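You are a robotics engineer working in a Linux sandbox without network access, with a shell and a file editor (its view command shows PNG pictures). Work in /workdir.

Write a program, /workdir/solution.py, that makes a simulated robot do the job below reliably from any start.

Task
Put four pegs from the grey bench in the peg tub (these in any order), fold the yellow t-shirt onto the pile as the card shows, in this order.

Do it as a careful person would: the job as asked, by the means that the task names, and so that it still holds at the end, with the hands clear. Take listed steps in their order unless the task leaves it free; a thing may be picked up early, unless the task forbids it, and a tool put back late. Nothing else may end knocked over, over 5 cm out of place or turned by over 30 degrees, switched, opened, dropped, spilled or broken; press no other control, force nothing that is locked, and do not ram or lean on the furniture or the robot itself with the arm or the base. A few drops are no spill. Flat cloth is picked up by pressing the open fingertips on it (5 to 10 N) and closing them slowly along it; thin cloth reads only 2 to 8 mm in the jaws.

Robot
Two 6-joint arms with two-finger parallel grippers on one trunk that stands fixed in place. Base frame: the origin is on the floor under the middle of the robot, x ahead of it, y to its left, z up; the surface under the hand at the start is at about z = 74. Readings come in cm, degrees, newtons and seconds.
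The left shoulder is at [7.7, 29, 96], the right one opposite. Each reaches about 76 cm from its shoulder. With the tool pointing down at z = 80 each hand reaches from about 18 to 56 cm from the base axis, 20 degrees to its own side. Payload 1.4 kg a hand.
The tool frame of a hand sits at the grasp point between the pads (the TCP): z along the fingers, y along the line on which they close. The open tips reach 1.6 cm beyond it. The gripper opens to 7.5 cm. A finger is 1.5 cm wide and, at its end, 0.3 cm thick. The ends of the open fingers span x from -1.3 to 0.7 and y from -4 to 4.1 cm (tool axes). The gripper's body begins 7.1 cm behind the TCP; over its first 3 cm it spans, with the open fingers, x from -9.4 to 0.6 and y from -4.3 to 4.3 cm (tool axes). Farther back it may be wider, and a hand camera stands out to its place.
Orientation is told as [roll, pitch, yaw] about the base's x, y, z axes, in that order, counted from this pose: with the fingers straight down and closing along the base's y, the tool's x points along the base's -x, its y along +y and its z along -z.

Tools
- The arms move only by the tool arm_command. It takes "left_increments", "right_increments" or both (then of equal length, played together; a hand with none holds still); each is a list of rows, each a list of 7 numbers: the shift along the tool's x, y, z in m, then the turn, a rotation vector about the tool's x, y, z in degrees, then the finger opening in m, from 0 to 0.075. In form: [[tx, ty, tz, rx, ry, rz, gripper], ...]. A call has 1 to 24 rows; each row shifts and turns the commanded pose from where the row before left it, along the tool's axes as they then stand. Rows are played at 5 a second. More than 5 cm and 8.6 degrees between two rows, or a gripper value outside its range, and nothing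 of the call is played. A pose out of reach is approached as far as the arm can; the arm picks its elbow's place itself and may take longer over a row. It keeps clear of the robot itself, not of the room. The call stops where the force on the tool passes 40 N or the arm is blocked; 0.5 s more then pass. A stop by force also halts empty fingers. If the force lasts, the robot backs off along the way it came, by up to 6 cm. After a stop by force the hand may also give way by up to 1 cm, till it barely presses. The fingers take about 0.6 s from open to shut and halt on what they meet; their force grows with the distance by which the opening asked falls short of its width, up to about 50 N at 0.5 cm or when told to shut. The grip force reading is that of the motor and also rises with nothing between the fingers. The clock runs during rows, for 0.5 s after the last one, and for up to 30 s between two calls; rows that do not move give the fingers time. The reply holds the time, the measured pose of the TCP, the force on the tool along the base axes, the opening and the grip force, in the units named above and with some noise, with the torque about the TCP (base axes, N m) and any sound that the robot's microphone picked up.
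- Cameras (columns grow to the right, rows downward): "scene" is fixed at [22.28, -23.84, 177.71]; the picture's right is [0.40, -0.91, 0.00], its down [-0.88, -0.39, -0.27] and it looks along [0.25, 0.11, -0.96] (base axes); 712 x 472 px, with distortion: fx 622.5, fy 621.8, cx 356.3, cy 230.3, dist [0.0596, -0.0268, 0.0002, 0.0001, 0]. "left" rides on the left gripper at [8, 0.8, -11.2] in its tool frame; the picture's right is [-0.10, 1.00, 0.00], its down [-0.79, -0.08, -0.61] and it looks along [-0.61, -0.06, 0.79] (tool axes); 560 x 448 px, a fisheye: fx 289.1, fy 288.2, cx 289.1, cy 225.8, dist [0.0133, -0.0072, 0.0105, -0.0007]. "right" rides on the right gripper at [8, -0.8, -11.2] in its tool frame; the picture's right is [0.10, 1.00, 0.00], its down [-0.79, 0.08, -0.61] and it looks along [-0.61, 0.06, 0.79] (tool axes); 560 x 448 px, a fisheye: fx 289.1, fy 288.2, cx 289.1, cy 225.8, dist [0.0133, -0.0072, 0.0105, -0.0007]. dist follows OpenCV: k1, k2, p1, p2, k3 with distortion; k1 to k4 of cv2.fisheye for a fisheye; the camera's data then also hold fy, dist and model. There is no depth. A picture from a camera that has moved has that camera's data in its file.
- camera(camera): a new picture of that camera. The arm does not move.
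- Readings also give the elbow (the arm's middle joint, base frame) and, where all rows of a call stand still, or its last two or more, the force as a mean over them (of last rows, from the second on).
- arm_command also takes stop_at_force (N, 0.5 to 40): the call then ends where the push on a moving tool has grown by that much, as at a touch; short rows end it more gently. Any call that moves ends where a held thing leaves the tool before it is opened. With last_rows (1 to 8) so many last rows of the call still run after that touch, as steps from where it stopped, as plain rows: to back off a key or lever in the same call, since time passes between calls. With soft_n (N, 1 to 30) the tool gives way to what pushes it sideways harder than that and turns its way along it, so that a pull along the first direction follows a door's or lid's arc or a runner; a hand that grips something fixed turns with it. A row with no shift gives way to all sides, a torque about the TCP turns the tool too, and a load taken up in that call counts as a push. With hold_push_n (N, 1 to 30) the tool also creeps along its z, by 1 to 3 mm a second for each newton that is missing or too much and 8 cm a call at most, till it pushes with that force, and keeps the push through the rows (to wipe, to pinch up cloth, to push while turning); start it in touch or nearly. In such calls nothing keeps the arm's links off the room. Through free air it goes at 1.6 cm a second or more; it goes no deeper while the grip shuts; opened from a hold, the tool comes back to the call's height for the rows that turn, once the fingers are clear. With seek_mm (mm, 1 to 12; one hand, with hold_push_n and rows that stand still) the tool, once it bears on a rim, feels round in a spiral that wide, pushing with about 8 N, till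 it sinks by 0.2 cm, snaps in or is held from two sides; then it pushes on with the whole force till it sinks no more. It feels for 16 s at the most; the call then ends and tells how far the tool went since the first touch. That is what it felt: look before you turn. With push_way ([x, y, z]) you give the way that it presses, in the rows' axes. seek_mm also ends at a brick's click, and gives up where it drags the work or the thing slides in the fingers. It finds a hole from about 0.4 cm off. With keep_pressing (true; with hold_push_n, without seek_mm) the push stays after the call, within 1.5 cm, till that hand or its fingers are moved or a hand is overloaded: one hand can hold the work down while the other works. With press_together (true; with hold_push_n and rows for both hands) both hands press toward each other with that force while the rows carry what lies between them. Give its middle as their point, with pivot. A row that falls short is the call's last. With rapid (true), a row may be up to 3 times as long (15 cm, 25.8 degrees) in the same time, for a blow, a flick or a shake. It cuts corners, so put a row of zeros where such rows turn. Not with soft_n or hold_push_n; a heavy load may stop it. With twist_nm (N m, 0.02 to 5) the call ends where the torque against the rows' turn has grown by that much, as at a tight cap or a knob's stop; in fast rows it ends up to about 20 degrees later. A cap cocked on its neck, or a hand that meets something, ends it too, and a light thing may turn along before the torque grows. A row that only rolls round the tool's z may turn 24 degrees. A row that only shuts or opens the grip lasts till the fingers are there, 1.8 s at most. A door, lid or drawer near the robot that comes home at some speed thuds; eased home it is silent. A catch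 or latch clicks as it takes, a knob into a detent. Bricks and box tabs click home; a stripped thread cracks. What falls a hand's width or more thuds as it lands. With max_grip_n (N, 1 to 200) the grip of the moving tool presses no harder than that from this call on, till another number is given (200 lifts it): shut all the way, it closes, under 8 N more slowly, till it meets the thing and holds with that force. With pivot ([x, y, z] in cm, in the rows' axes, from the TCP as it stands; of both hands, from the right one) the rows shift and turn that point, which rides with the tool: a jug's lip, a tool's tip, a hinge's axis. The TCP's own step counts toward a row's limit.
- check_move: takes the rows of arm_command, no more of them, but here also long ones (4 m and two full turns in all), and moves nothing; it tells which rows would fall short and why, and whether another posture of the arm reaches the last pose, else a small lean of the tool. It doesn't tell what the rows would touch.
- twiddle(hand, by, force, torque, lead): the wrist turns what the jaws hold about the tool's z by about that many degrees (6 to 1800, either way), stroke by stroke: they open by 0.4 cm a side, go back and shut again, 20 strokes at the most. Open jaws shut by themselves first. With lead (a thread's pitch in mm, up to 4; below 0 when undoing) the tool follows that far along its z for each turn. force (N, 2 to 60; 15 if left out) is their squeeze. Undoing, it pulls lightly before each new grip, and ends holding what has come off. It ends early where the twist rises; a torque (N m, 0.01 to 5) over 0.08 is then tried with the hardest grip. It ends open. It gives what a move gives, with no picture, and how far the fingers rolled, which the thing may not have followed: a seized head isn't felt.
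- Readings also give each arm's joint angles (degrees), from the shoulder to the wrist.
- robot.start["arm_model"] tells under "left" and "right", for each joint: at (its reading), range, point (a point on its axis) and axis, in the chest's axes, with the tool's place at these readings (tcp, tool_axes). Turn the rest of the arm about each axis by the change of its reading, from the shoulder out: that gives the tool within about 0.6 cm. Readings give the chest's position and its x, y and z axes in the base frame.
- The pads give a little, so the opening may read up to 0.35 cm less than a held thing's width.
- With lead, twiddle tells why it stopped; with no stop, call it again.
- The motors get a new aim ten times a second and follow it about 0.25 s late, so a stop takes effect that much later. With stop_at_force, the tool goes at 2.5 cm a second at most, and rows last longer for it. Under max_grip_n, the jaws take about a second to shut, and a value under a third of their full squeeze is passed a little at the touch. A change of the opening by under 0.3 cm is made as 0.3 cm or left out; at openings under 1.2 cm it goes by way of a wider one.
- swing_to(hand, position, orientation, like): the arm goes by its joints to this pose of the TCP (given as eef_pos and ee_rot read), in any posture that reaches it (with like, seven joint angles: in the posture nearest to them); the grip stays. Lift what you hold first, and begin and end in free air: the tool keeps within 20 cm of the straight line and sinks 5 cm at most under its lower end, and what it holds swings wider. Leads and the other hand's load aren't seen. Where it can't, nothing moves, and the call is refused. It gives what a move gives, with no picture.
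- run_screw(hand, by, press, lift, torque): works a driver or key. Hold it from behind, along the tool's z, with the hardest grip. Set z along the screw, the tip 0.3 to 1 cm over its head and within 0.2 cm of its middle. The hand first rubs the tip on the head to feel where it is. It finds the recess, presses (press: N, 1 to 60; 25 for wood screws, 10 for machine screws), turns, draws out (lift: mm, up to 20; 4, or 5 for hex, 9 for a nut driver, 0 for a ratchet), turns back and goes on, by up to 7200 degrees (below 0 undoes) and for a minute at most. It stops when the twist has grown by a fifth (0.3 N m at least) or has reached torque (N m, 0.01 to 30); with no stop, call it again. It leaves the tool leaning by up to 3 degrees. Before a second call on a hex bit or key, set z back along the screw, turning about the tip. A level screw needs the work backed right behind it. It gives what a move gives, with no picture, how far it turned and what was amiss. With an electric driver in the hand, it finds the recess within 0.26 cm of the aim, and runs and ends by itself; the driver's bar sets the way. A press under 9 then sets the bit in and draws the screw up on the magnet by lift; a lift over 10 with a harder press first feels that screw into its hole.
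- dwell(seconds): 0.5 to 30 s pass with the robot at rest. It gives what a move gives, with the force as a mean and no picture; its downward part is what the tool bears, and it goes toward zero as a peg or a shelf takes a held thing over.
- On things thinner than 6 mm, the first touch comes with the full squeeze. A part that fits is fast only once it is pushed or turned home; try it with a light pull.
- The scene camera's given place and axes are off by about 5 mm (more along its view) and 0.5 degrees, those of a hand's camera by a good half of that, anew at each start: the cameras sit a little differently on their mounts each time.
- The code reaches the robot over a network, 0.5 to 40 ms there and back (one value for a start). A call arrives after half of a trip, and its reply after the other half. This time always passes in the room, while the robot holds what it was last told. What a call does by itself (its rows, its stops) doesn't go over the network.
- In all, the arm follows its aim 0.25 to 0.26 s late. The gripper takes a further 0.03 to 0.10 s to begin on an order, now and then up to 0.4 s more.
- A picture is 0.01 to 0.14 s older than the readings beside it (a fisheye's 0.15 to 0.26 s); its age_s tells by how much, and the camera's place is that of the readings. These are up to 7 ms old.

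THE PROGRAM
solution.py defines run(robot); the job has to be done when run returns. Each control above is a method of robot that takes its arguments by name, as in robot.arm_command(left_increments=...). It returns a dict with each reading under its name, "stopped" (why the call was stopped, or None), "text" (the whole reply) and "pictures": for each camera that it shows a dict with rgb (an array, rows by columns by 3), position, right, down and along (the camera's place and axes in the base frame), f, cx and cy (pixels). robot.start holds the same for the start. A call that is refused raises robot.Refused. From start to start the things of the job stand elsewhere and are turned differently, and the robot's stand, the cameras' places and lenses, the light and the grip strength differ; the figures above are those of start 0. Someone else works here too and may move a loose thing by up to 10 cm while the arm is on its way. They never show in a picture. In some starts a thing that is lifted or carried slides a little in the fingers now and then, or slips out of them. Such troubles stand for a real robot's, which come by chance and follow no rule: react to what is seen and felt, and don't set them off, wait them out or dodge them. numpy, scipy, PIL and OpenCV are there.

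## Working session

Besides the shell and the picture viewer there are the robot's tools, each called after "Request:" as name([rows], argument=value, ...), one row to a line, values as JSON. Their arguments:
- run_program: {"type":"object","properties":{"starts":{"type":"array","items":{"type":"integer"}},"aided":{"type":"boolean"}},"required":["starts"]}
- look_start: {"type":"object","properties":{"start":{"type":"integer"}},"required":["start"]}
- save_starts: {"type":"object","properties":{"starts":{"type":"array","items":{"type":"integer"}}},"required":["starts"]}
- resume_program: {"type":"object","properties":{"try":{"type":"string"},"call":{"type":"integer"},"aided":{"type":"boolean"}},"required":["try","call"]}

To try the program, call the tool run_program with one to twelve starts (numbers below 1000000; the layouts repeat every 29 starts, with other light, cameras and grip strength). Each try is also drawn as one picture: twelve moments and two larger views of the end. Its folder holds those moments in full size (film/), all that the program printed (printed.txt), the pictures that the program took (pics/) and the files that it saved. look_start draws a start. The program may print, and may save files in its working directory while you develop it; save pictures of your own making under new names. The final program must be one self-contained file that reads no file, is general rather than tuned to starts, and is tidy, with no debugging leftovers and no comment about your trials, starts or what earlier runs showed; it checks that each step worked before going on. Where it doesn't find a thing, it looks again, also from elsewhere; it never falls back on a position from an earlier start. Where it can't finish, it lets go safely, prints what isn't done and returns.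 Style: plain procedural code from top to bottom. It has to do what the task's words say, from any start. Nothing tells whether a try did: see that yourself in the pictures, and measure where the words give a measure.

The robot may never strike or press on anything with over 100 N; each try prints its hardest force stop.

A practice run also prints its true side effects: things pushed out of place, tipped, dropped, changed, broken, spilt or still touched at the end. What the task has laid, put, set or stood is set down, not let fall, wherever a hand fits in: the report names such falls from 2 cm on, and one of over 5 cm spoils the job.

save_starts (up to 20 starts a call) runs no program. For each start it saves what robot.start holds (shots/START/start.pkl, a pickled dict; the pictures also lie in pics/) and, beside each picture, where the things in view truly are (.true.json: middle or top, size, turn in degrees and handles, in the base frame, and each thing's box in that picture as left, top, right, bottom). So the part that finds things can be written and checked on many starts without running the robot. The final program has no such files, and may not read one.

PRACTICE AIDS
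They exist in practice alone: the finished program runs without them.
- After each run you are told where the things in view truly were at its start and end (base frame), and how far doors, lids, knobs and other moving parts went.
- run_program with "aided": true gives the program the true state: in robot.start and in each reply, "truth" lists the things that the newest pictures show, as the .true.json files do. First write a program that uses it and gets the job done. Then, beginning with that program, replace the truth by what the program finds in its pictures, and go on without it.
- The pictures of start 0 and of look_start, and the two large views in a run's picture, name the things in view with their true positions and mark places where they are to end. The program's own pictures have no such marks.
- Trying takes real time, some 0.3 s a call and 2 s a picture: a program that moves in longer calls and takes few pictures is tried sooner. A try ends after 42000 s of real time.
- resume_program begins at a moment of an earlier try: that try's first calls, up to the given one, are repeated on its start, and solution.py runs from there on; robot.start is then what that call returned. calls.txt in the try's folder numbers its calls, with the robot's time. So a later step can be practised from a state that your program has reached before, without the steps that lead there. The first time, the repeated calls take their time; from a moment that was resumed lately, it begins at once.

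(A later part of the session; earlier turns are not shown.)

View /workdir/tmp/all1.png

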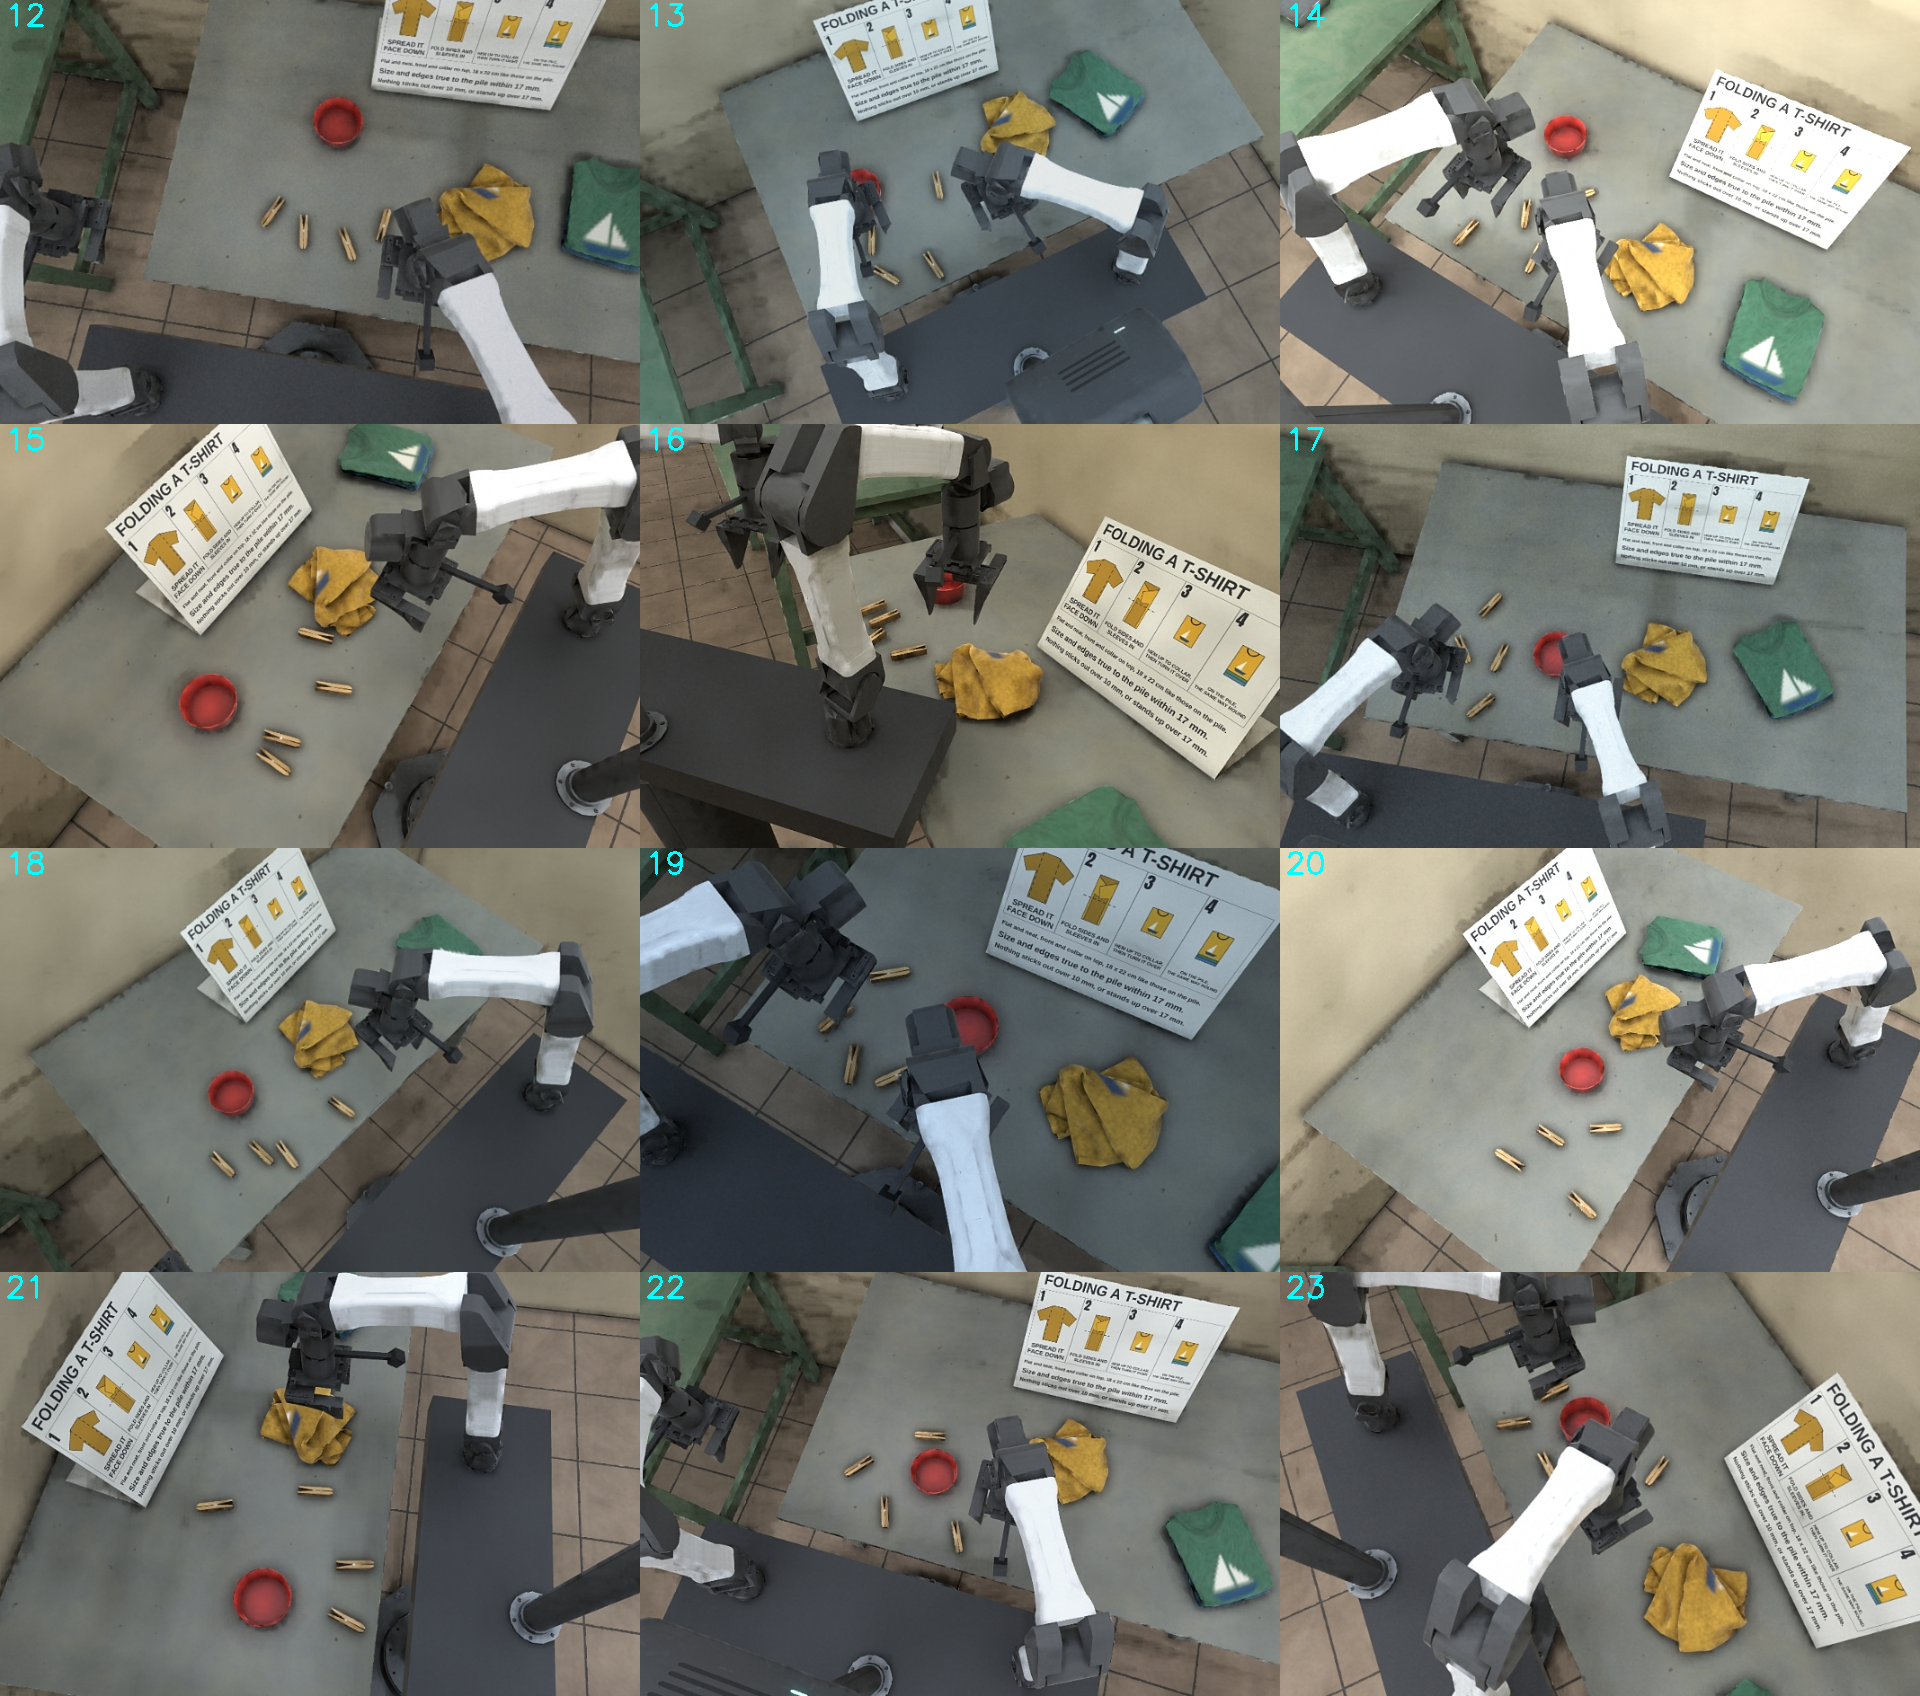

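View /workdir/tmp/all2.png

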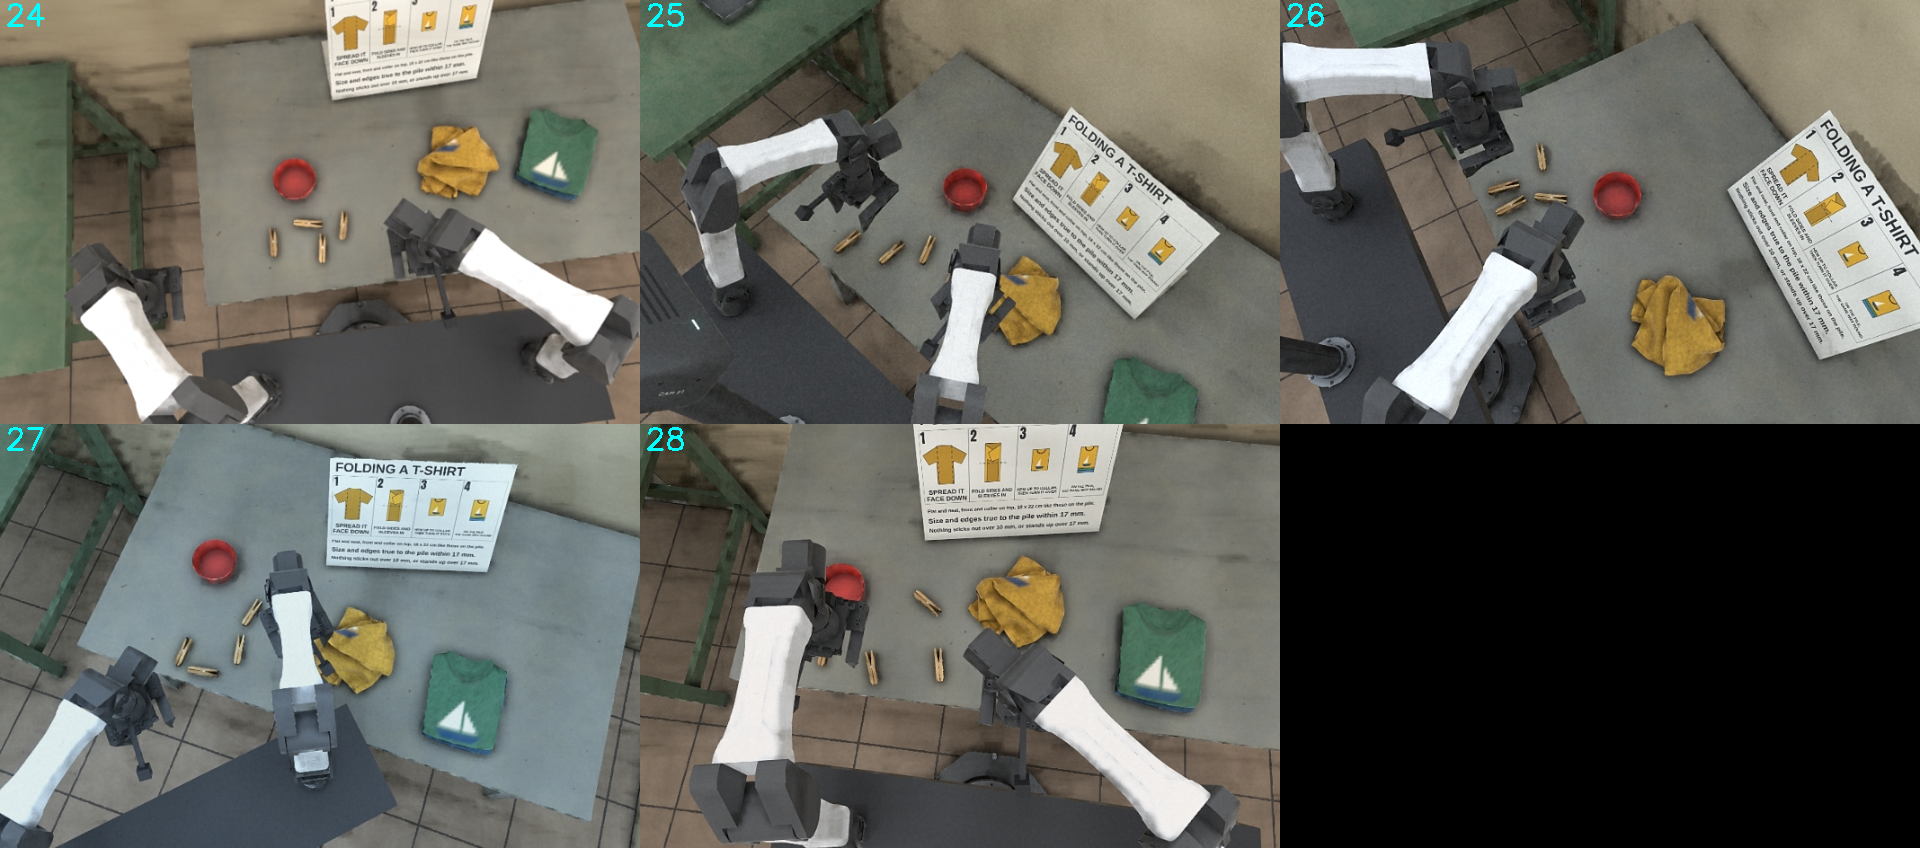

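```bash
cd /workdir; python3 -c "
import json,pickle,numpy as np
for i in range(29):
    s=pickle.load(open(f'shots/{i}/start.pkl','rb'))
    th={}
    for c in ['scene','left','right']:
        for t in json.load(open(f'shots/{i}/pics/000_{c}.true.json'))['things']:
            th[(t['name'],tuple(t['centre']))]=t
    p=s['pictures']['scene']
    print(i,'cam',p['position'],p['along'].round(2),p['f'],p['rgb'].shape, s['pictures']['left']['f'],s['pictures']['left']['rgb'].shape, s['pictures']['left']['model'])
    print('   L',s['left_eef_pos'],s['left_ee_rot'],'R',s['right_eef_pos'],s['right_ee_rot'],s['chest position'])
    print('   pegs',[(t['centre'][:2],t['yaw']) for t in th.values() if t['name']=='peg'])
    for t in th.values():
        if t['name']!='peg': print('   ',{k:v for k,v in t.items() if k not in('box','corners')})
" | cut -c1-330
```

```text
0 cam [ 22.28 -23.84 177.71] [ 0.25  0.11 -0.96] 622.5 (472, 712, 3) 289.1 (448, 560, 3) fisheye
   L [30.86, 12.53, 97.3] [-0.2, 0.2, -0.3] R [33.96, -19.86, 97.29] [0.2, 0.4, 0.3] [0.0, 0.01, 96.01]
   pegs [([39.5, -3.7], -45.0), ([34.8, 4.5], -1.0), ([43.5, 14.0], 28.0), ([33.0, 10.7], 17.0)]
    {'name': 'peg tub', 'centre': [59.6, 7.1, 76.3], 'size': [11.2, 10.9, 4.5], 'yaw': 25.0, 'tilt': 0, 'foot_top_z': [74.0, 78.5]}
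    {'name': 'yellow t-shirt', 'centre': [53.1, -33.8, 76.2], 'top_z': 80.5, 'own_corners': [[49.2, -37.7, 74.3], [53.3, -33.1, 74.2], [58.3, -38.5, 74.1], [45.1, -24.5, 74.2]], 'lies_open': 0.22, 'neck': [56.2, -29.0, 74.2]}
1 cam [-13.32 -25.84 220.77] [ 0.38  0.11 -0.92] 640.6 (472, 712, 3) 289.1 (448, 560, 3) fisheye
   L [29.77, 40.07, 96.9] [0.4, 0.3, 0.2] R [35.45, -24.6, 97.28] [0.4, -0.2, 0.2] [-0.03, -0.0, 96.0]
   pegs [([68.5, -7.5], -54.0), ([38.6, 0.4], -15.0), ([33.0, -13.2], -1.0), ([48.5, 5.4], -8.0)]
    {'name': 'peg tub', 'centre': [52.6, -13.1, 76.3], 'size': [11.2, 10.9, 4.5], 'yaw': -148.0, 'tilt': 0, 'foot_top_z': [74.0, 78.5]}
    {'name': 'yellow t-shirt', 'centre': [56.3, -35.1, 76.2], 'top_z': 80.5, 'own_corners': [[51.2, -37.3, 74.3], [56.8, -34.6, 74.2], [59.4, -41.4, 74.1], [52.3, -23.5, 74.2]], 'lies_open': 0.22, 'neck': [61.0, -31.8, 74.2]}
2 cam [ 12.25 -25.66 181.87] [ 0.29  0.18 -0.94] 533.6 (472, 712, 3) 289.1 (448, 560, 3) fisheye
   L [28.21, 43.24, 99.46] [0.5, 0.0, -0.5] R [30.17, -14.44, 97.27] [0.0, -0.1, 0.3] [-0.01, -0.0, 96.0]
   pegs [([31.3, -7.6], 25.0), ([31.5, 12.8], 35.0), ([31.4, 0.2], 31.0), ([41.6, 7.3], -37.0)]
    {'name': 'peg tub', 'centre': [55.0, 8.1, 76.3], 'size': [11.2, 10.9, 4.5], 'yaw': -20.0, 'tilt': 0, 'foot_top_z': [74.0, 78.5]}
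    {'name': 'yellow t-shirt', 'centre': [50.2, -29.7, 76.2], 'top_z': 80.5, 'own_corners': [[46.2, -33.6, 74.3], [50.4, -29.0, 74.2], [55.3, -34.5, 74.1], [42.3, -20.3, 74.2]], 'lies_open': 0.22, 'neck': [53.4, -24.9, 74.2]}
3 cam [-15.92 110.14 118.83] [ 0.47 -0.84 -0.28] 640.6 (472, 712, 3) 289.1 (448, 560, 3) fisheye
   L [35.35, 26.34, 97.26] [0.3, -0.3, -0.3] R [32.21, -9.25, 97.26] [-0.2, -0.4, 0.3] [-0.0, 0.01, 95.99]
   pegs [([36.1, 33.8], 179.0), ([38.6, 14.1], 9.0), ([37.8, 10.0], 0.0), ([53.9, 7.4], -136.0)]
    {'name': 'peg tub', 'centre': [60.3, 27.9, 76.3], 'size': [11.2, 10.9, 4.5], 'yaw': -93.0, 'tilt': 0, 'foot_top_z': [74.0, 78.5]}
    {'name': 'yellow t-shirt', 'centre': [48.7, -6.7, 76.2], 'top_z': 80.5, 'own_corners': [[43.2, -6.7, 74.3], [49.3, -6.4, 74.2], [49.1, -13.7, 74.1], [49.6, 5.6, 74.2]], 'lies_open': 0.22, 'neck': [54.4, -5.5, 74.2]}
    {'name': 'folding card', 'centre': [74.2, -4.0, 87.3], 'size': [42.0, 19.3, 26.5], 'yaw': -80.0, 'tilt': 0, 'foot_top_z': [74.0, 100.5]}
4 cam [-14.03 -20.6  213.21] [ 0.42  0.04 -0.91] 640.6 (472, 712, 3) 289.1 (448, 560, 3) fisheye
   L [31.48, 34.74, 97.09] [0.3, 0.3, 0.3] R [25.94, -36.1, 99.5] [0.3, -0.1, 0.3] [-0.0, 0.0, 96.0]
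   pegs [([49.2, -19.5], -12.0), ([51.3, -12.8], -45.0), ([58.9, -9.0], -42.0), ([40.5, -29.4], -28.0)]
    {'name': 'peg tub', 'centre': [61.0, -27.9, 76.3], 'size': [11.2, 10.9, 4.5], 'yaw': -178.0, 'tilt': 0, 'foot_top_z': [74.0, 78.5]}
    {'name': 'yellow t-shirt', 'centre': [28.2, -55.6, 76.2], 'top_z': 80.5, 'own_corners': [[22.6, -55.3, 74.3], [28.8, -55.3, 74.2], [28.1, -62.6, 74.1], [29.7, -43.4, 74.2]], 'lies_open': 0.22, 'neck': [33.9, -54.7, 74.2]}
    {'name': 'folded green t-shirt', 'centre': [7.8, -68.3, 77.1], 'size': [18.9, 22.9, 2.1], 'yaw': -139.0, 'tilt': 0, 'foot_top_z': [76.1, 78.2]}
    {'name': 'folded blue t-shirt', 'centre': [6.8, -69.0, 75.0], 'size': [18.9, 22.9, 2.1], 'yaw': -142.0, 'tilt': 0, 'foot_top_z': [73.8, 76.2]}
5 cam [ 13.86 -20.17 190.45] [ 0.3   0.14 -0.94] 520.1 (472, 712, 3) 289.1 (448, 560, 3) fisheye
   L [27.23, 44.43, 99.29] [0.6, 0.0, 0.3] R [34.1, -19.91, 97.27] [0.5, -0.2, 0.1] [0.0, 0.0, 96.0]
   pegs [([44.8, 17.2], -28.0), ([50.0, 2.7], 16.0), ([38.4, 0.0], -18.0), ([53.2, 9.8], -45.0)]
    {'name': 'peg tub', 'centre': [67.0, 2.3, 76.3], 'size': [11.2, 10.9, 4.5], 'yaw': 35.0, 'tilt': 0, 'foot_top_z': [74.0, 78.5]}
    {'name': 'yellow t-shirt', 'centre': [65.0, -27.7, 76.2], 'top_z': 80.5, 'own_corners': [[60.9, -31.5, 74.3], [65.2, -27.0, 74.2], [70.0, -32.6, 74.1], [57.2, -18.2, 74.2]], 'lies_open': 0.22, 'neck': [68.2, -22.9, 74.2]}
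6 cam [-56.71 144.41 226.9 ] [ 0.46 -0.63 -0.62] 640.6 (472, 712, 3) 289.1 (448, 560, 3) fisheye
   L [36.17, 25.21, 97.29] [-0.5, -0.4, -0.3] R [27.19, -2.27, 97.33] [0.5, 0.0, 0.2] [0.0, -0.01, 96.0]
   pegs [([39.4, 22.2], 3.0), ([34.0, 31.6], -5.0), ([50.3, 36.9], 57.0), ([49.0, 8.5], -23.0)]
    {'name': 'peg tub', 'centre': [68.9, 15.8, 76.3], 'size': [11.2, 10.9, 4.5], 'yaw': 2.0, 'tilt': 0, 'foot_top_z': [74.0, 78.5]}
    {'name': 'yellow t-shirt', 'centre': [58.4, -14.6, 76.2], 'top_z': 80.5, 'own_corners': [[53.6, -17.5, 74.3], [58.7, -14.0, 74.2], [62.3, -20.4, 74.1], [52.8, -3.6, 74.2]], 'lies_open': 0.22, 'neck': [62.6, -10.6, 74.2]}
7 cam [  31.99 -106.82  162.07] [ 0.08  0.81 -0.58] 640.6 (472, 712, 3) 289.1 (448, 560, 3) fisheye
   L [32.45, 22.61, 97.27] [0.0, -0.2, -0.2] R [26.57, -6.2, 97.25] [0.4, 0.1, 0.3] [-0.0, -0.01, 95.98]
   pegs [([22.8, 22.7], -19.0), ([25.2, 32.9], -24.0), ([36.8, 10.8], -26.0), ([34.8, 3.7], -36.0)]
    {'name': 'peg tub', 'centre': [44.8, 29.1, 76.3], 'size': [11.2, 10.9, 4.5], 'yaw': 68.0, 'tilt': 0, 'foot_top_z': [74.0, 78.5]}
    {'name': 'yellow t-shirt', 'centre': [43.6, -10.4, 76.2], 'top_z': 80.5, 'own_corners': [[39.9, -14.5, 74.3], [43.7, -9.7, 74.2], [49.0, -14.7, 74.1], [34.9, -1.6, 74.2]], 'lies_open': 0.22, 'neck': [46.4, -5.3, 74.2]}
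    {'name': 'folded green t-shirt', 'centre': [34.1, -40.8, 77.1], 'size': [18.9, 22.9, 2.1], 'yaw': -90.0, 'tilt': 0, 'foot_top_z': [76.1, 78.2]}
    {'name': 'folded blue t-shirt', 'centre': [33.9, -41.7, 75.0], 'size': [18.9, 22.9, 2.1], 'yaw': -93.0, 'tilt': 0, 'foot_top_z': [73.8, 76.2]}
8 cam [ -5.66 -17.84 206.02] [ 0.43  0.15 -0.89] 640.6 (472, 712, 3) 289.1 (448, 560, 3) fisheye
   L [34.16, 19.85, 97.29] [-0.3, -0.2, -0.3] R [26.72, -6.26, 100.35] [0.0, -0.5, 0.2] [-0.0, 0.01, 95.99]
   pegs [([33.7, 15.3], -19.0), ([29.9, 22.8], 20.0), ([33.5, 6.6], -5.0), ([48.0, 9.2], 145.0)]
    {'name': 'peg tub', 'centre': [47.2, 23.9, 76.3], 'size': [11.2, 10.9, 4.5], 'yaw': -98.0, 'tilt': 0, 'foot_top_z': [74.0, 78.5]}
    {'name': 'yellow t-shirt', 'centre': [47.5, -21.9, 76.2], 'top_z': 80.5, 'own_corners': [[42.7, -24.7, 74.3], [47.8, -21.3, 74.2], [51.3, -27.7, 74.1], [42.0, -10.9, 74.2]], 'lies_open': 0.22, 'neck': [51.7, -18.0, 74.2]}
9 cam [ 19.05 -82.15 150.84] [ 0.34  0.64 -0.69] 640.6 (472, 712, 3) 289.1 (448, 560, 3) fisheye
   L [28.36, 42.94, 99.61] [0.5, 0.0, 0.3] R [33.92, -20.25, 97.26] [0.4, -0.2, 0.2] [0.02, -0.01, 96.02]
   pegs [([40.2, -1.7], 25.0), ([41.0, 19.5], 12.0), ([30.9, -0.5], 15.0), ([52.1, 11.6], -124.0)]
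    {'name': 'peg tub', 'centre': [34.9, -12.8, 76.3], 'size': [11.2, 10.9, 4.5], 'yaw': 95.0, 'tilt': 0, 'foot_top_z': [74.0, 78.5]}
    {'name': 'yellow t-shirt', 'centre': [44.8, -33.7, 76.2], 'top_z': 80.5, 'own_corners': [[41.0, -37.7, 74.3], [45.0, -33.0, 74.2], [50.2, -38.2, 74.1], [36.5, -24.6, 74.2]], 'lies_open': 0.22, 'neck': [47.8, -28.7, 74.2]}
    {'name': 'folded green t-shirt', 'centre': [45.1, -58.1, 77.1], 'size': [18.9, 22.9, 2.1], 'yaw': -93.0, 'tilt': 0, 'foot_top_z': [76.1, 78.2]}
10 cam [ 11.73 -16.89 179.56] [ 0.26  0.24 -0.94] 606.5 (472, 712, 3) 289.1 (448, 560, 3) fisheye
   L [26.68, 45.06, 99.86] [0.5, 0.0, 0.4] R [30.95, -12.48, 99.34] [0.4, 0.0, 0.3] [0.0, -0.01, 96.02]
   pegs [([30.8, 7.2], 9.0), ([36.6, -6.5], 145.0), ([43.9, 3.1], 51.0), ([22.6, 19.2], 5.0)]
    {'name': 'peg tub', 'centre': [38.5, 17.3, 76.3], 'size': [11.2, 10.9, 4.5], 'yaw': -110.0, 'tilt': 0, 'foot_top_z': [74.0, 78.5]}
    {'name': 'yellow t-shirt', 'centre': [44.4, -28.5, 76.2], 'top_z': 80.5, 'own_corners': [[38.9, -29.8, 74.3], [44.9, -28.1, 74.2], [46.3, -35.3, 74.1], [42.4, -16.4, 74.2]], 'lies_open': 0.22, 'neck': [49.6, -26.1, 74.2]}
    {'name': 'folding card', 'centre': [68.9, -14.3, 87.3], 'size': [42.0, 19.3, 26.5], 'yaw': -90.0, 'tilt': 0, 'foot_top_z': [74.0, 100.5]}
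11 cam [ 19.29 -33.7  204.76] [ 0.18  0.37 -0.91] 640.6 (472, 712, 3) 289.1 (448, 560, 3) fisheye
   L [28.11, 27.82, 101.46] [0.2, -0.1, -0.3] R [26.86, -5.36, 97.27] [0.1, -0.3, 0.3] [-0.01, -0.0, 96.0]
   pegs [([41.4, 30.4], 116.0), ([40.6, 16.5], -74.0), ([27.8, 32.5], -42.0), ([30.6, 18.5], 24.0)]
    {'name': 'peg tub', 'centre': [55.1, 13.0, 76.3], 'size': [11.2, 10.9, 4.5], 'yaw': -51.0, 'tilt': 0, 'foot_top_z': [74.0, 78.5]}
    {'name': 'yellow t-shirt', 'centre': [43.6, -5.8, 76.2], 'top_z': 80.5, 'own_corners': [[39.0, -9.0, 74.3], [43.9, -5.1, 74.2], [47.9, -11.3, 74.1], [37.1, 4.7, 74.2]], 'lies_open': 0.22, 'neck': [47.4, -1.5, 74.2]}
12 cam [2.3550e+01 1.1000e-01 1.8485e+02] [ 0.22  0.04 -0.97] 552.7 (472, 712, 3) 289.1 (448, 560, 3) fisheye
   L [27.76, 43.7, 97.06] [0.5, 0.0, 0.2] R [30.04, -14.47, 97.26] [0.3, 0.1, 0.3] [0.01, -0.0, 96.0]
   pegs [([41.0, -2.9], 29.0), ([46.5, -10.3], 172.0), ([42.1, 7.0], 8.0), ([45.5, 14.6], -25.0)]
    {'name': 'peg tub', 'centre': [68.2, 3.5, 76.3], 'size': [11.2, 10.9, 4.5], 'yaw': -162.0, 'tilt': 0, 'foot_top_z': [74.0, 78.5]}
    {'name': 'yellow t-shirt', 'centre': [53.2, -33.0, 76.2], 'top_z': 80.5, 'own_corners': [[47.9, -34.6, 74.3], [53.7, -32.4, 74.2], [55.7, -39.5, 74.1], [50.3, -21.0, 74.2]], 'lies_open': 0.22, 'neck': [58.2, -30.0, 74.2]}
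13 cam [ 10.71   9.88 208.66] [ 0.21 -0.1  -0.97] 577.9 (472, 712, 3) 289.1 (448, 560, 3) fisheye
   L [36.21, 21.04, 97.27] [-0.4, -0.2, -0.3] R [26.31, -7.23, 102.27] [0.5, 0.1, 0.2] [-0.0, -0.01, 95.99]
   pegs [([46.2, 0.8], -13.0), ([40.1, 22.5], -23.0), ([30.3, 22.8], 35.0), ([27.4, 10.7], 9.0)]
    {'name': 'peg tub', 'centre': [53.1, 20.1, 76.3], 'size': [11.2, 10.9, 4.5], 'yaw': 59.0, 'tilt': 0, 'foot_top_z': [74.0, 78.5]}
    {'name': 'yellow t-shirt', 'centre': [52.1, -25.2, 76.2], 'top_z': 80.5, 'own_corners': [[47.5, -28.4, 74.3], [52.3, -24.5, 74.2], [56.4, -30.7, 74.1], [45.7, -14.7, 74.1]], 'lies_open': 0.22, 'neck': [55.9, -20.9, 74.2]}
14 cam [ 12.38 -22.2  181.24] [ 0.34  0.2  -0.92] 509.8 (472, 712, 3) 289.1 (448, 560, 3) fisheye
   L [30.42, 13.69, 101.11] [-0.6, -0.1, -0.4] R [26.58, -6.7, 97.29] [0.0, -0.3, 0.2] [0.01, 0.0, 96.0]
   pegs [([31.4, 6.5], 8.0), ([28.4, 24.5], -6.0), ([39.8, 14.8], 27.0), ([51.0, 5.5], 142.0)]
    {'name': 'peg tub', 'centre': [63.2, 17.6, 76.3], 'size': [11.2, 10.9, 4.5], 'yaw': 102.0, 'tilt': 0, 'foot_top_z': [74.0, 78.5]}
    {'name': 'yellow t-shirt', 'centre': [44.6, -19.5, 76.2], 'top_z': 80.5, 'own_corners': [[39.7, -22.2, 74.3], [44.9, -18.9, 74.2], [48.3, -25.4, 74.1], [39.3, -8.4, 74.2]], 'lies_open': 0.22, 'neck': [48.9, -15.7, 74.2]}
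15 cam [ 23.98  35.74 175.84] [ 0.23 -0.39 -0.89] 576.6 (472, 712, 3) 289.1 (448, 560, 3) fisheye
   L [25.44, 47.05, 97.31] [0.5, -0.1, 0.3] R [31.32, -11.35, 97.3] [0.1, 0.3, 0.2] [-0.0, 0.01, 96.0]
   pegs [([41.6, 3.1], 22.0), ([43.6, 22.1], -4.0), ([51.1, -5.3], -164.0), ([44.8, 17.5], 16.0)]
    {'name': 'peg tub', 'centre': [60.8, 19.2, 76.3], 'size': [11.2, 10.9, 4.5], 'yaw': 124.0, 'tilt': 0, 'foot_top_z': [74.0, 78.5]}
    {'name': 'yellow t-shirt', 'centre': [53.5, -18.7, 76.2], 'top_z': 80.5, 'own_corners': [[49.2, -22.1, 74.3], [53.8, -18.0, 74.2], [58.2, -23.9, 74.1], [46.5, -8.6, 74.2]], 'lies_open': 0.22, 'neck': [57.1, -14.1, 74.2]}
16 cam [-37.6  -62.78 145.98] [ 0.75  0.24 -0.62] 573.7 (472, 712, 3) 289.1 (448, 560, 3) fisheye
   L [27.28, -1.53, 97.31] [-0.5, 0.1, -0.3] R [25.48, -39.45, 97.22] [0.2, -0.1, 0.3] [-0.0, 0.01, 96.0]
   pegs [([49.1, -10.8], -35.0), ([37.1, -25.4], -53.0), ([46.4, -15.4], -33.0), ([38.5, -16.1], -18.0)]
    {'name': 'peg tub', 'centre': [62.0, -24.4, 76.3], 'size': [11.2, 10.9, 4.5], 'yaw': 129.0, 'tilt': 0, 'foot_top_z': [74.0, 78.5]}
    {'name': 'yellow t-shirt', 'centre': [33.8, -45.0, 76.2], 'top_z': 80.5, 'own_corners': [[28.3, -44.5, 74.3], [34.4, -44.7, 74.2], [33.5, -52.0, 74.1], [35.8, -32.9, 74.2]], 'lies_open': 0.22, 'neck': [39.5, -44.3, 74.2]}
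    {'name': 'folding card', 'centre': [44.2, -73.4, 87.3], 'size': [42.0, 19.3, 26.5], 'yaw': -125.0, 'tilt': 0, 'foot_top_z': [74.0, 100.5]}
    {'name': 'folded green t-shirt', 'centre': [2.6, -68.8, 77.1], 'size': [18.9, 22.9, 2.1], 'yaw': -135.0, 'tilt': 0, 'foot_top_z': [76.1, 78.2]}
    {'name': 'folded blue t-shirt', 'centre': [1.9, -69.3, 75.0], 'size': [18.9, 22.9, 2.1], 'yaw': -138.0, 'tilt': 0, 'foot_top_z': [73.8, 76.2]}
17 cam [ 10.38 -22.   214.66] [ 0.32  0.05 -0.95] 640.6 (472, 712, 3) 289.1 (448, 560, 3) fisheye
   L [29.51, 15.84, 99.36] [0.1, -0.2, -0.3] R [29.53, -15.62, 97.24] [0.3, -0.1, 0.2] [0.0, 0.0, 96.0]
   pegs [([60.2, 15.8], 150.0), ([33.7, 12.1], -39.0), ([46.5, 10.4], -14.0), ([47.1, 19.9], 35.0)]
    {'name': 'peg tub', 'centre': [49.1, -3.9, 76.3], 'size': [11.2, 10.9, 4.5], 'yaw': 112.0, 'tilt': 0, 'foot_top_z': [74.0, 78.5]}
    {'name': 'yellow t-shirt', 'centre': [52.2, -31.2, 76.2], 'top_z': 80.5, 'own_corners': [[47.8, -34.6, 74.3], [52.5, -30.5, 74.2], [56.8, -36.4, 74.1], [45.2, -21.0, 74.2]], 'lies_open': 0.22, 'neck': [55.8, -26.7, 74.2]}
18 cam [ 14.36  30.12 181.28] [ 0.31 -0.3  -0.9 ] 487.4 (472, 712, 3) 289.1 (448, 560, 3) fisheye
   L [22.85, 49.37, 101.65] [0.5, 0.1, 0.3] R [31.72, -10.39, 97.3] [0.5, -0.1, 0.2] [0.01, 0.0, 96.01]
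   pegs [([42.9, 23.1], 4.0), ([38.2, 18.9], -6.0), ([37.5, 1.0], 8.0), ([47.2, 31.4], 4.0)]
    {'name': 'peg tub', 'centre': [58.9, 18.7, 76.3], 'size': [11.2, 10.9, 4.5], 'yaw': 109.0, 'tilt': 0, 'foot_top_z': [74.0, 78.5]}
    {'name': 'yellow t-shirt', 'centre': [56.8, -9.5, 76.2], 'top_z': 80.5, 'own_corners': [[52.8, -13.4, 74.3], [57.0, -8.8, 74.2], [62.0, -14.3, 74.1], [48.8, -0.1, 74.2]], 'lies_open': 0.22, 'neck': [60.0, -4.7, 74.2]}
19 cam [ 19.55 -14.54 173.17] [ 0.25  0.15 -0.96] 618.3 (472, 712, 3) 289.1 (448, 560, 3) fisheye
   L [34.57, 19.1, 97.34] [0.3, 0.1, -0.3] R [26.5, -6.94, 97.27] [0.0, -0.2, 0.3] [-0.01, 0.01, 96.0]
   pegs [([51.3, 19.7], 132.0), ([38.5, 23.5], -15.0), ([32.8, 15.8], 25.0), ([35.0, 7.7], -34.0)]
    {'name': 'peg tub', 'centre': [49.3, 1.1, 76.3], 'size': [11.2, 10.9, 4.5], 'yaw': -68.0, 'tilt': 0, 'foot_top_z': [74.0, 78.5]}
    {'name': 'yellow t-shirt', 'centre': [49.5, -28.4, 76.2], 'top_z': 80.5, 'own_corners': [[44.1, -29.8, 74.3], [50.0, -27.9, 74.2], [51.6, -35.1, 74.1], [47.3, -16.3, 74.2]], 'lies_open': 0.22, 'neck': [54.6, -25.8, 74.2]}
20 cam [ 27.88  37.81 179.84] [ 0.24 -0.35 -0.91] 498.6 (472, 712, 3) 289.1 (448, 560, 3) fisheye
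   L [22.83, 49.37, 97.19] [0.6, 0.2, 0.2] R [27.13, -4.15, 97.25] [0.2, -0.3, 0.2] [0.01, 0.01, 96.0]
   pegs [([57.8, 30.7], -178.0), ([43.1, 12.1], 37.0), ([53.1, 20.9], 1.0), ([37.9, 29.7], -8.0)]
    {'name': 'peg tub', 'centre': [56.0, 3.4, 76.3], 'size': [11.2, 10.9, 4.5], 'yaw': 109.0, 'tilt': 0, 'foot_top_z': [74.0, 78.5]}
    {'name': 'yellow t-shirt', 'centre': [53.2, -20.7, 76.2], 'top_z': 80.5, 'own_corners': [[47.8, -21.8, 74.3], [53.8, -20.3, 74.2], [55.0, -27.5, 74.1], [51.6, -8.5, 74.2]], 'lies_open': 0.22, 'neck': [58.5, -18.4, 74.2]}
21 cam [ 29.42  22.79 183.69] [ 0.06 -0.4  -0.91] 606.8 (472, 712, 3) 289.1 (448, 560, 3) fisheye
   L [30.81, 37.39, 97.4] [0.5, 0.1, 0.4] R [34.42, -32.9, 97.25] [0.2, -0.3, 0.3] [-0.01, -0.0, 95.99]
   pegs [([58.8, -15.4], -164.0), ([38.1, -22.1], 5.0), ([27.6, 4.1], -19.0), ([27.5, -7.2], 10.0)]
    {'name': 'peg tub', 'centre': [44.4, 2.7, 76.3], 'size': [11.2, 10.9, 4.5], 'yaw': 82.0, 'tilt': 0, 'foot_top_z': [74.0, 78.5]}
    {'name': 'yellow t-shirt', 'centre': [42.8, -39.3, 76.2], 'top_z': 80.5, 'own_corners': [[38.4, -42.7, 74.3], [43.1, -38.6, 74.2], [47.3, -44.6, 74.1], [36.0, -29.0, 74.2]], 'lies_open': 0.22, 'neck': [46.5, -34.8, 74.2]}
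22 cam [  9.52 -13.33 187.67] [ 0.28  0.08 -0.96] 536.9 (472, 712, 3) 289.1 (448, 560, 3) fisheye
   L [27.75, 43.7, 97.12] [0.5, -0.1, 0.3] R [28.72, -16.97, 100.7] [0.4, 0.0, 0.2] [0.0, 0.0, 96.0]
   pegs [([29.8, 10.2], 20.0), ([28.7, -8.1], 25.0), ([38.9, 20.0], -39.0), ([51.6, 5.5], -77.0)]
    {'name': 'peg tub', 'centre': [41.9, 1.4, 76.3], 'size': [11.2, 10.9, 4.5], 'yaw': -87.0, 'tilt': 0, 'foot_top_z': [74.0, 78.5]}
    {'name': 'yellow t-shirt', 'centre': [54.6, -29.5, 76.2], 'top_z': 80.5, 'own_corners': [[49.4, -31.6, 74.3], [55.0, -29.0, 74.2], [57.5, -35.9, 74.1], [50.9, -17.8, 74.2]], 'lies_open': 0.22, 'neck': [59.4, -26.3, 74.2]}
23 cam [ 24.42 -33.44 175.63] [ 0.16  0.34 -0.93] 556.4 (472, 712, 3) 289.1 (448, 560, 3) fisheye
   L [34.7, 18.91, 97.25] [0.1, -0.1, -0.3] R [31.33, -11.64, 97.28] [0.4, -0.2, -0.4] [0.01, 0.0, 95.99]
   pegs [([53.8, -0.9], 29.0), ([30.0, 23.8], -14.0), ([32.8, 10.3], 92.0), ([41.6, 27.3], -176.0)]
    {'name': 'peg tub', 'centre': [44.5, 16.0, 76.3], 'size': [11.2, 10.9, 4.5], 'yaw': -90.0, 'tilt': 0, 'foot_top_z': [74.0, 78.5]}
    {'name': 'yellow t-shirt', 'centre': [48.2, -28.5, 76.2], 'top_z': 80.5, 'own_corners': [[42.7, -29.5, 74.3], [48.7, -28.1, 74.2], [49.8, -35.4, 74.1], [46.9, -16.3, 74.2]], 'lies_open': 0.22, 'neck': [53.5, -26.3, 74.2]}
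24 cam [ 23.    15.39 184.9 ] [ 0.24 -0.03 -0.97] 469.9 (472, 712, 3) 289.1 (448, 560, 3) fisheye
   L [23.97, 48.47, 97.08] [0.4, 0.0, 0.2] R [26.8, -5.71, 97.24] [0.0, -0.3, 0.3] [0.0, -0.01, 96.01]
   pegs [([44.4, 16.3], -101.0), ([40.5, 26.1], -2.0), ([42.6, 7.0], -13.0), ([37.3, 13.4], -8.0)]
    {'name': 'peg tub', 'centre': [56.3, 18.5, 76.3], 'size': [11.2, 10.9, 4.5], 'yaw': -30.0, 'tilt': 0, 'foot_top_z': [74.0, 78.5]}
    {'name': 'yellow t-shirt', 'centre': [56.8, -26.3, 76.2], 'top_z': 80.5, 'own_corners': [[52.1, -29.3, 74.3], [57.1, -25.7, 74.2], [60.9, -32.0, 74.1], [50.9, -15.5, 74.2]], 'lies_open': 0.22, 'neck': [60.9, -22.2, 74.2]}
25 cam [  6.23 -34.08 204.99] [ 0.35  0.32 -0.88] 640.6 (472, 712, 3) 289.1 (448, 560, 3) fisheye
   L [33.62, 20.65, 97.29] [-0.5, -0.1, -0.3] R [31.07, -12.12, 97.3] [0.4, 0.0, 0.3] [-0.0, 0.0, 95.99]
   pegs [([39.3, 17.2], -3.0), ([44.5, 1.8], 16.0), ([34.0, 27.6], -4.0), ([45.6, 11.1], 21.0)]
    {'name': 'peg tub', 'centre': [64.1, 15.0, 76.3], 'size': [11.2, 10.9, 4.5], 'yaw': -42.0, 'tilt': 0, 'foot_top_z': [74.0, 78.5]}
    {'name': 'yellow t-shirt', 'centre': [51.1, -14.3, 76.2], 'top_z': 80.5, 'own_corners': [[47.1, -18.2, 74.3], [51.3, -13.6, 74.2], [56.2, -19.1, 74.1], [43.1, -4.9, 74.2]], 'lies_open': 0.22, 'neck': [54.3, -9.5, 74.2]}
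26 cam [ 35.61 -30.52 182.15] [ 0.18  0.33 -0.93] 540.7 (472, 712, 3) 289.1 (448, 560, 3) fisheye
   L [33.31, 21.17, 97.23] [-0.5, -0.2, -0.3] R [31.93, -9.67, 97.31] [0.5, 0.0, 0.2] [-0.0, -0.01, 96.02]
   pegs [([38.5, 22.7], -11.0), ([38.0, 17.4], 2.0), ([50.1, 25.7], 71.0), ([47.3, 14.7], -35.0)]
    {'name': 'peg tub', 'centre': [60.9, 6.8, 76.3], 'size': [11.2, 10.9, 4.5], 'yaw': 119.0, 'tilt': 0, 'foot_top_z': [74.0, 78.5]}
    {'name': 'yellow t-shirt', 'centre': [58.2, -25.7, 76.2], 'top_z': 80.5, 'own_corners': [[52.7, -26.5, 74.3], [58.7, -25.3, 74.2], [59.6, -32.6, 74.1], [57.2, -13.5, 74.2]], 'lies_open': 0.22, 'neck': [63.6, -23.7, 74.2]}
27 cam [ -1.56 -27.72 214.79] [ 0.26 -0.13 -0.96] 640.6 (472, 712, 3) 289.1 (448, 560, 3) fisheye
   L [27.17, -3.85, 97.27] [0.0, -0.4, -0.2] R [28.43, -39.93, 97.22] [0.1, -0.3, 0.4] [-0.01, -0.01, 96.02]
   pegs [([41.7, -26.6], -33.0), ([49.2, -33.4], -57.0), ([40.5, -16.4], -125.0), ([47.3, -13.9], -47.0)]
    {'name': 'peg tub', 'centre': [65.4, -30.6, 76.3], 'size': [11.2, 10.9, 4.5], 'yaw': -64.0, 'tilt': 0, 'foot_top_z': [74.0, 78.5]}
    {'name': 'yellow t-shirt', 'centre': [28.9, -52.9, 76.2], 'top_z': 80.5, 'own_corners': [[23.4, -52.1, 74.3], [29.6, -52.7, 74.2], [28.2, -59.9, 74.1], [31.7, -40.9, 74.2]], 'lies_open': 0.22, 'neck': [34.7, -52.5, 74.2]}
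    {'name': 'folded green t-shirt', 'centre': [6.3, -70.3, 77.1], 'size': [18.9, 22.9, 2.1], 'yaw': -130.0, 'tilt': 0, 'foot_top_z': [76.1, 78.2]}
    {'name': 'folded blue t-shirt', 'centre': [6.0, -70.9, 75.0], 'size': [18.9, 22.9, 2.1], 'yaw': -133.0, 'tilt': 0, 'foot_top_z': [73.8, 76.2]}
28 cam [ 22.62  11.28 176.27] [ 0.25  0.03 -0.97] 505.9 (472, 712, 3) 289.1 (448, 560, 3) fisheye
   L [34.81, 36.01, 97.23] [0.3, -0.1, -0.3] R [27.25, 3.29, 97.32] [0.1, -0.4, 0.3] [-0.0, 0.0, 96.0]
   pegs [([54.3, 23.5], -125.0), ([40.1, 18.8], 12.0), ([40.4, 44.7], -2.0), ([37.6, 33.5], 20.0)]
    {'name': 'peg tub', 'centre': [54.6, 43.3, 76.3], 'size': [11.2, 10.9, 4.5], 'yaw': -12.0, 'tilt': 0, 'foot_top_z': [74.0, 78.5]}
    {'name': 'yellow t-shirt', 'centre': [57.5, 1.4, 76.2], 'top_z': 80.5, 'own_corners': [[52.1, 0.0, 74.3], [58.0, 2.0, 74.2], [59.7, -5.2, 74.1], [55.1, 13.5, 74.1]], 'lies_open': 0.22, 'neck': [62.6, 4.1, 74.2]}
    {'name': 'folded green t-shirt', 'centre': [48.8, -29.2, 77.1], 'size': [18.9, 22.9, 2.1], 'yaw': -94.0, 'tilt': 0, 'foot_top_z': [76.1, 78.2]}
    {'name': 'folded blue t-shirt', 'centre': [48.6, -30.5, 75.0], 'size': [18.9, 22.9, 2.1], 'yaw': -97.0, 'tilt': 0, 'foot_top_z': [73.8, 76.2]}
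```

```bash
cd /workdir; python3 -c "
import cv2, numpy as np
im=cv2.imread('shots/9/pics/000_scene.png')
src=np.float32([[492,71],[712+12,205],[589,420],[402,236]])
M=cv2.getPerspectiveTransform(src,np.float32([[0,0],[1260,0],[1260,880],[0,880]]))
a=cv2.warpPerspective(im,M,(1260,880),flags=cv2.INTER_CUBIC)
im=cv2.imread('shots/19/pics/000_scene.png')
b=cv2.resize(im[0:400,370:712],None,fx=2.2,fy=2.2,interpolation=cv2.INTER_CUBIC)
cv2.imwrite('tmp/card.png',np.hstack([a,b]))
"
```

```text
(no output)
```

View /workdir/tmp/card.png

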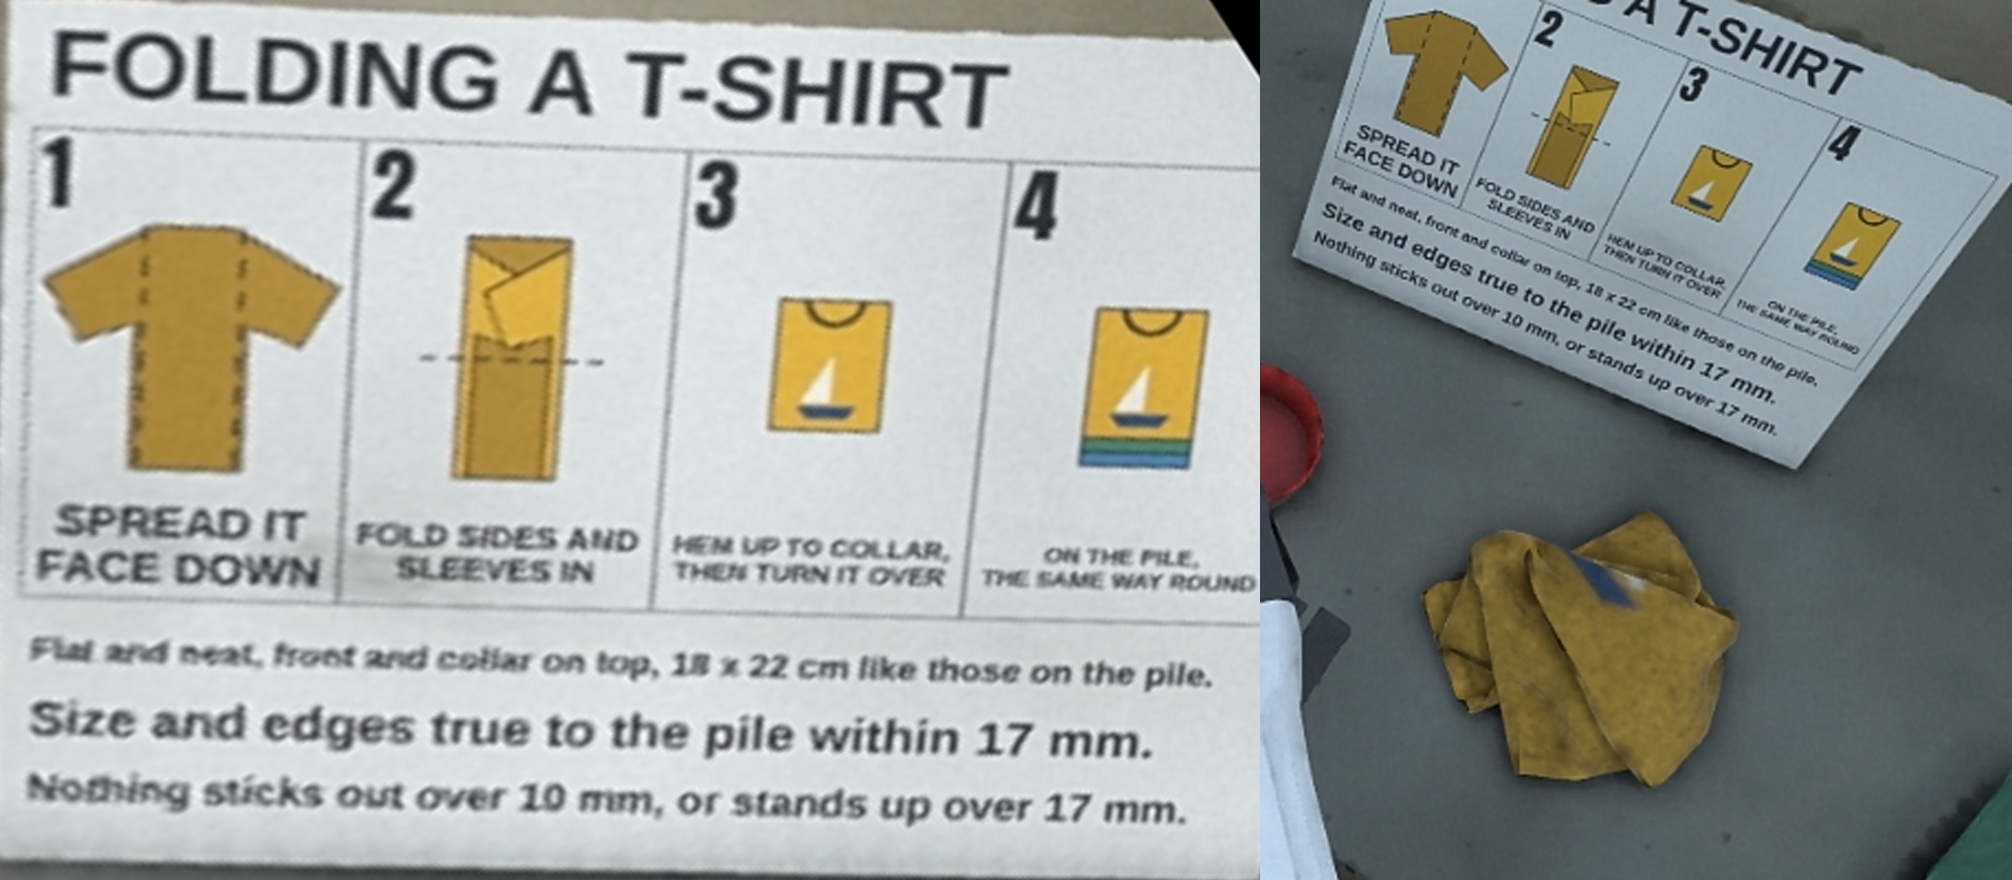

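Request:
look_start(start=28)

```text
time: 0.0
left_eef_pos: [34.81, 36.01, 97.23]
left_ee_rot: [0.3, -0.1, -0.3]
left_wrist_force: [-1.3, 0.0, -0.4]
left_ft_torque: [-0.01, -0.01, -0.02]
left_width: 7.5
left_gripper_force: 0.1
left_joint angles: [-10.1, 14.2, 0.0, 90.3, 75.4, 90.3, -10.4]
left_elbow: [14.32, 31.5, 121.59]
right_eef_pos: [27.25, 3.29, 97.32]
right_ee_rot: [0.1, -0.4, 0.3]
right_wrist_force: [0.8, -0.3, -0.4]
right_ft_torque: [-0.02, -0.03, 0.01]
right_width: 7.5
right_gripper_force: 0.0
right_joint angles: [52.5, 34.4, 0.0, 61.2, 84.0, 90.2, 52.2]
right_elbow: [16.32, -16.58, 117.8]
chest position: [-0.0, 0.0, 96.0]
chest axes: [[1.0, -0.0002, 0.0], [0.0002, 1.0, 0.0], [0.0, 0.0, 1.0]]
pictures: runs/003_start28/pics/000_scene.png, runs/003_start28/pics/000_right.png, runs/003_start28/pics/000_left.png
```

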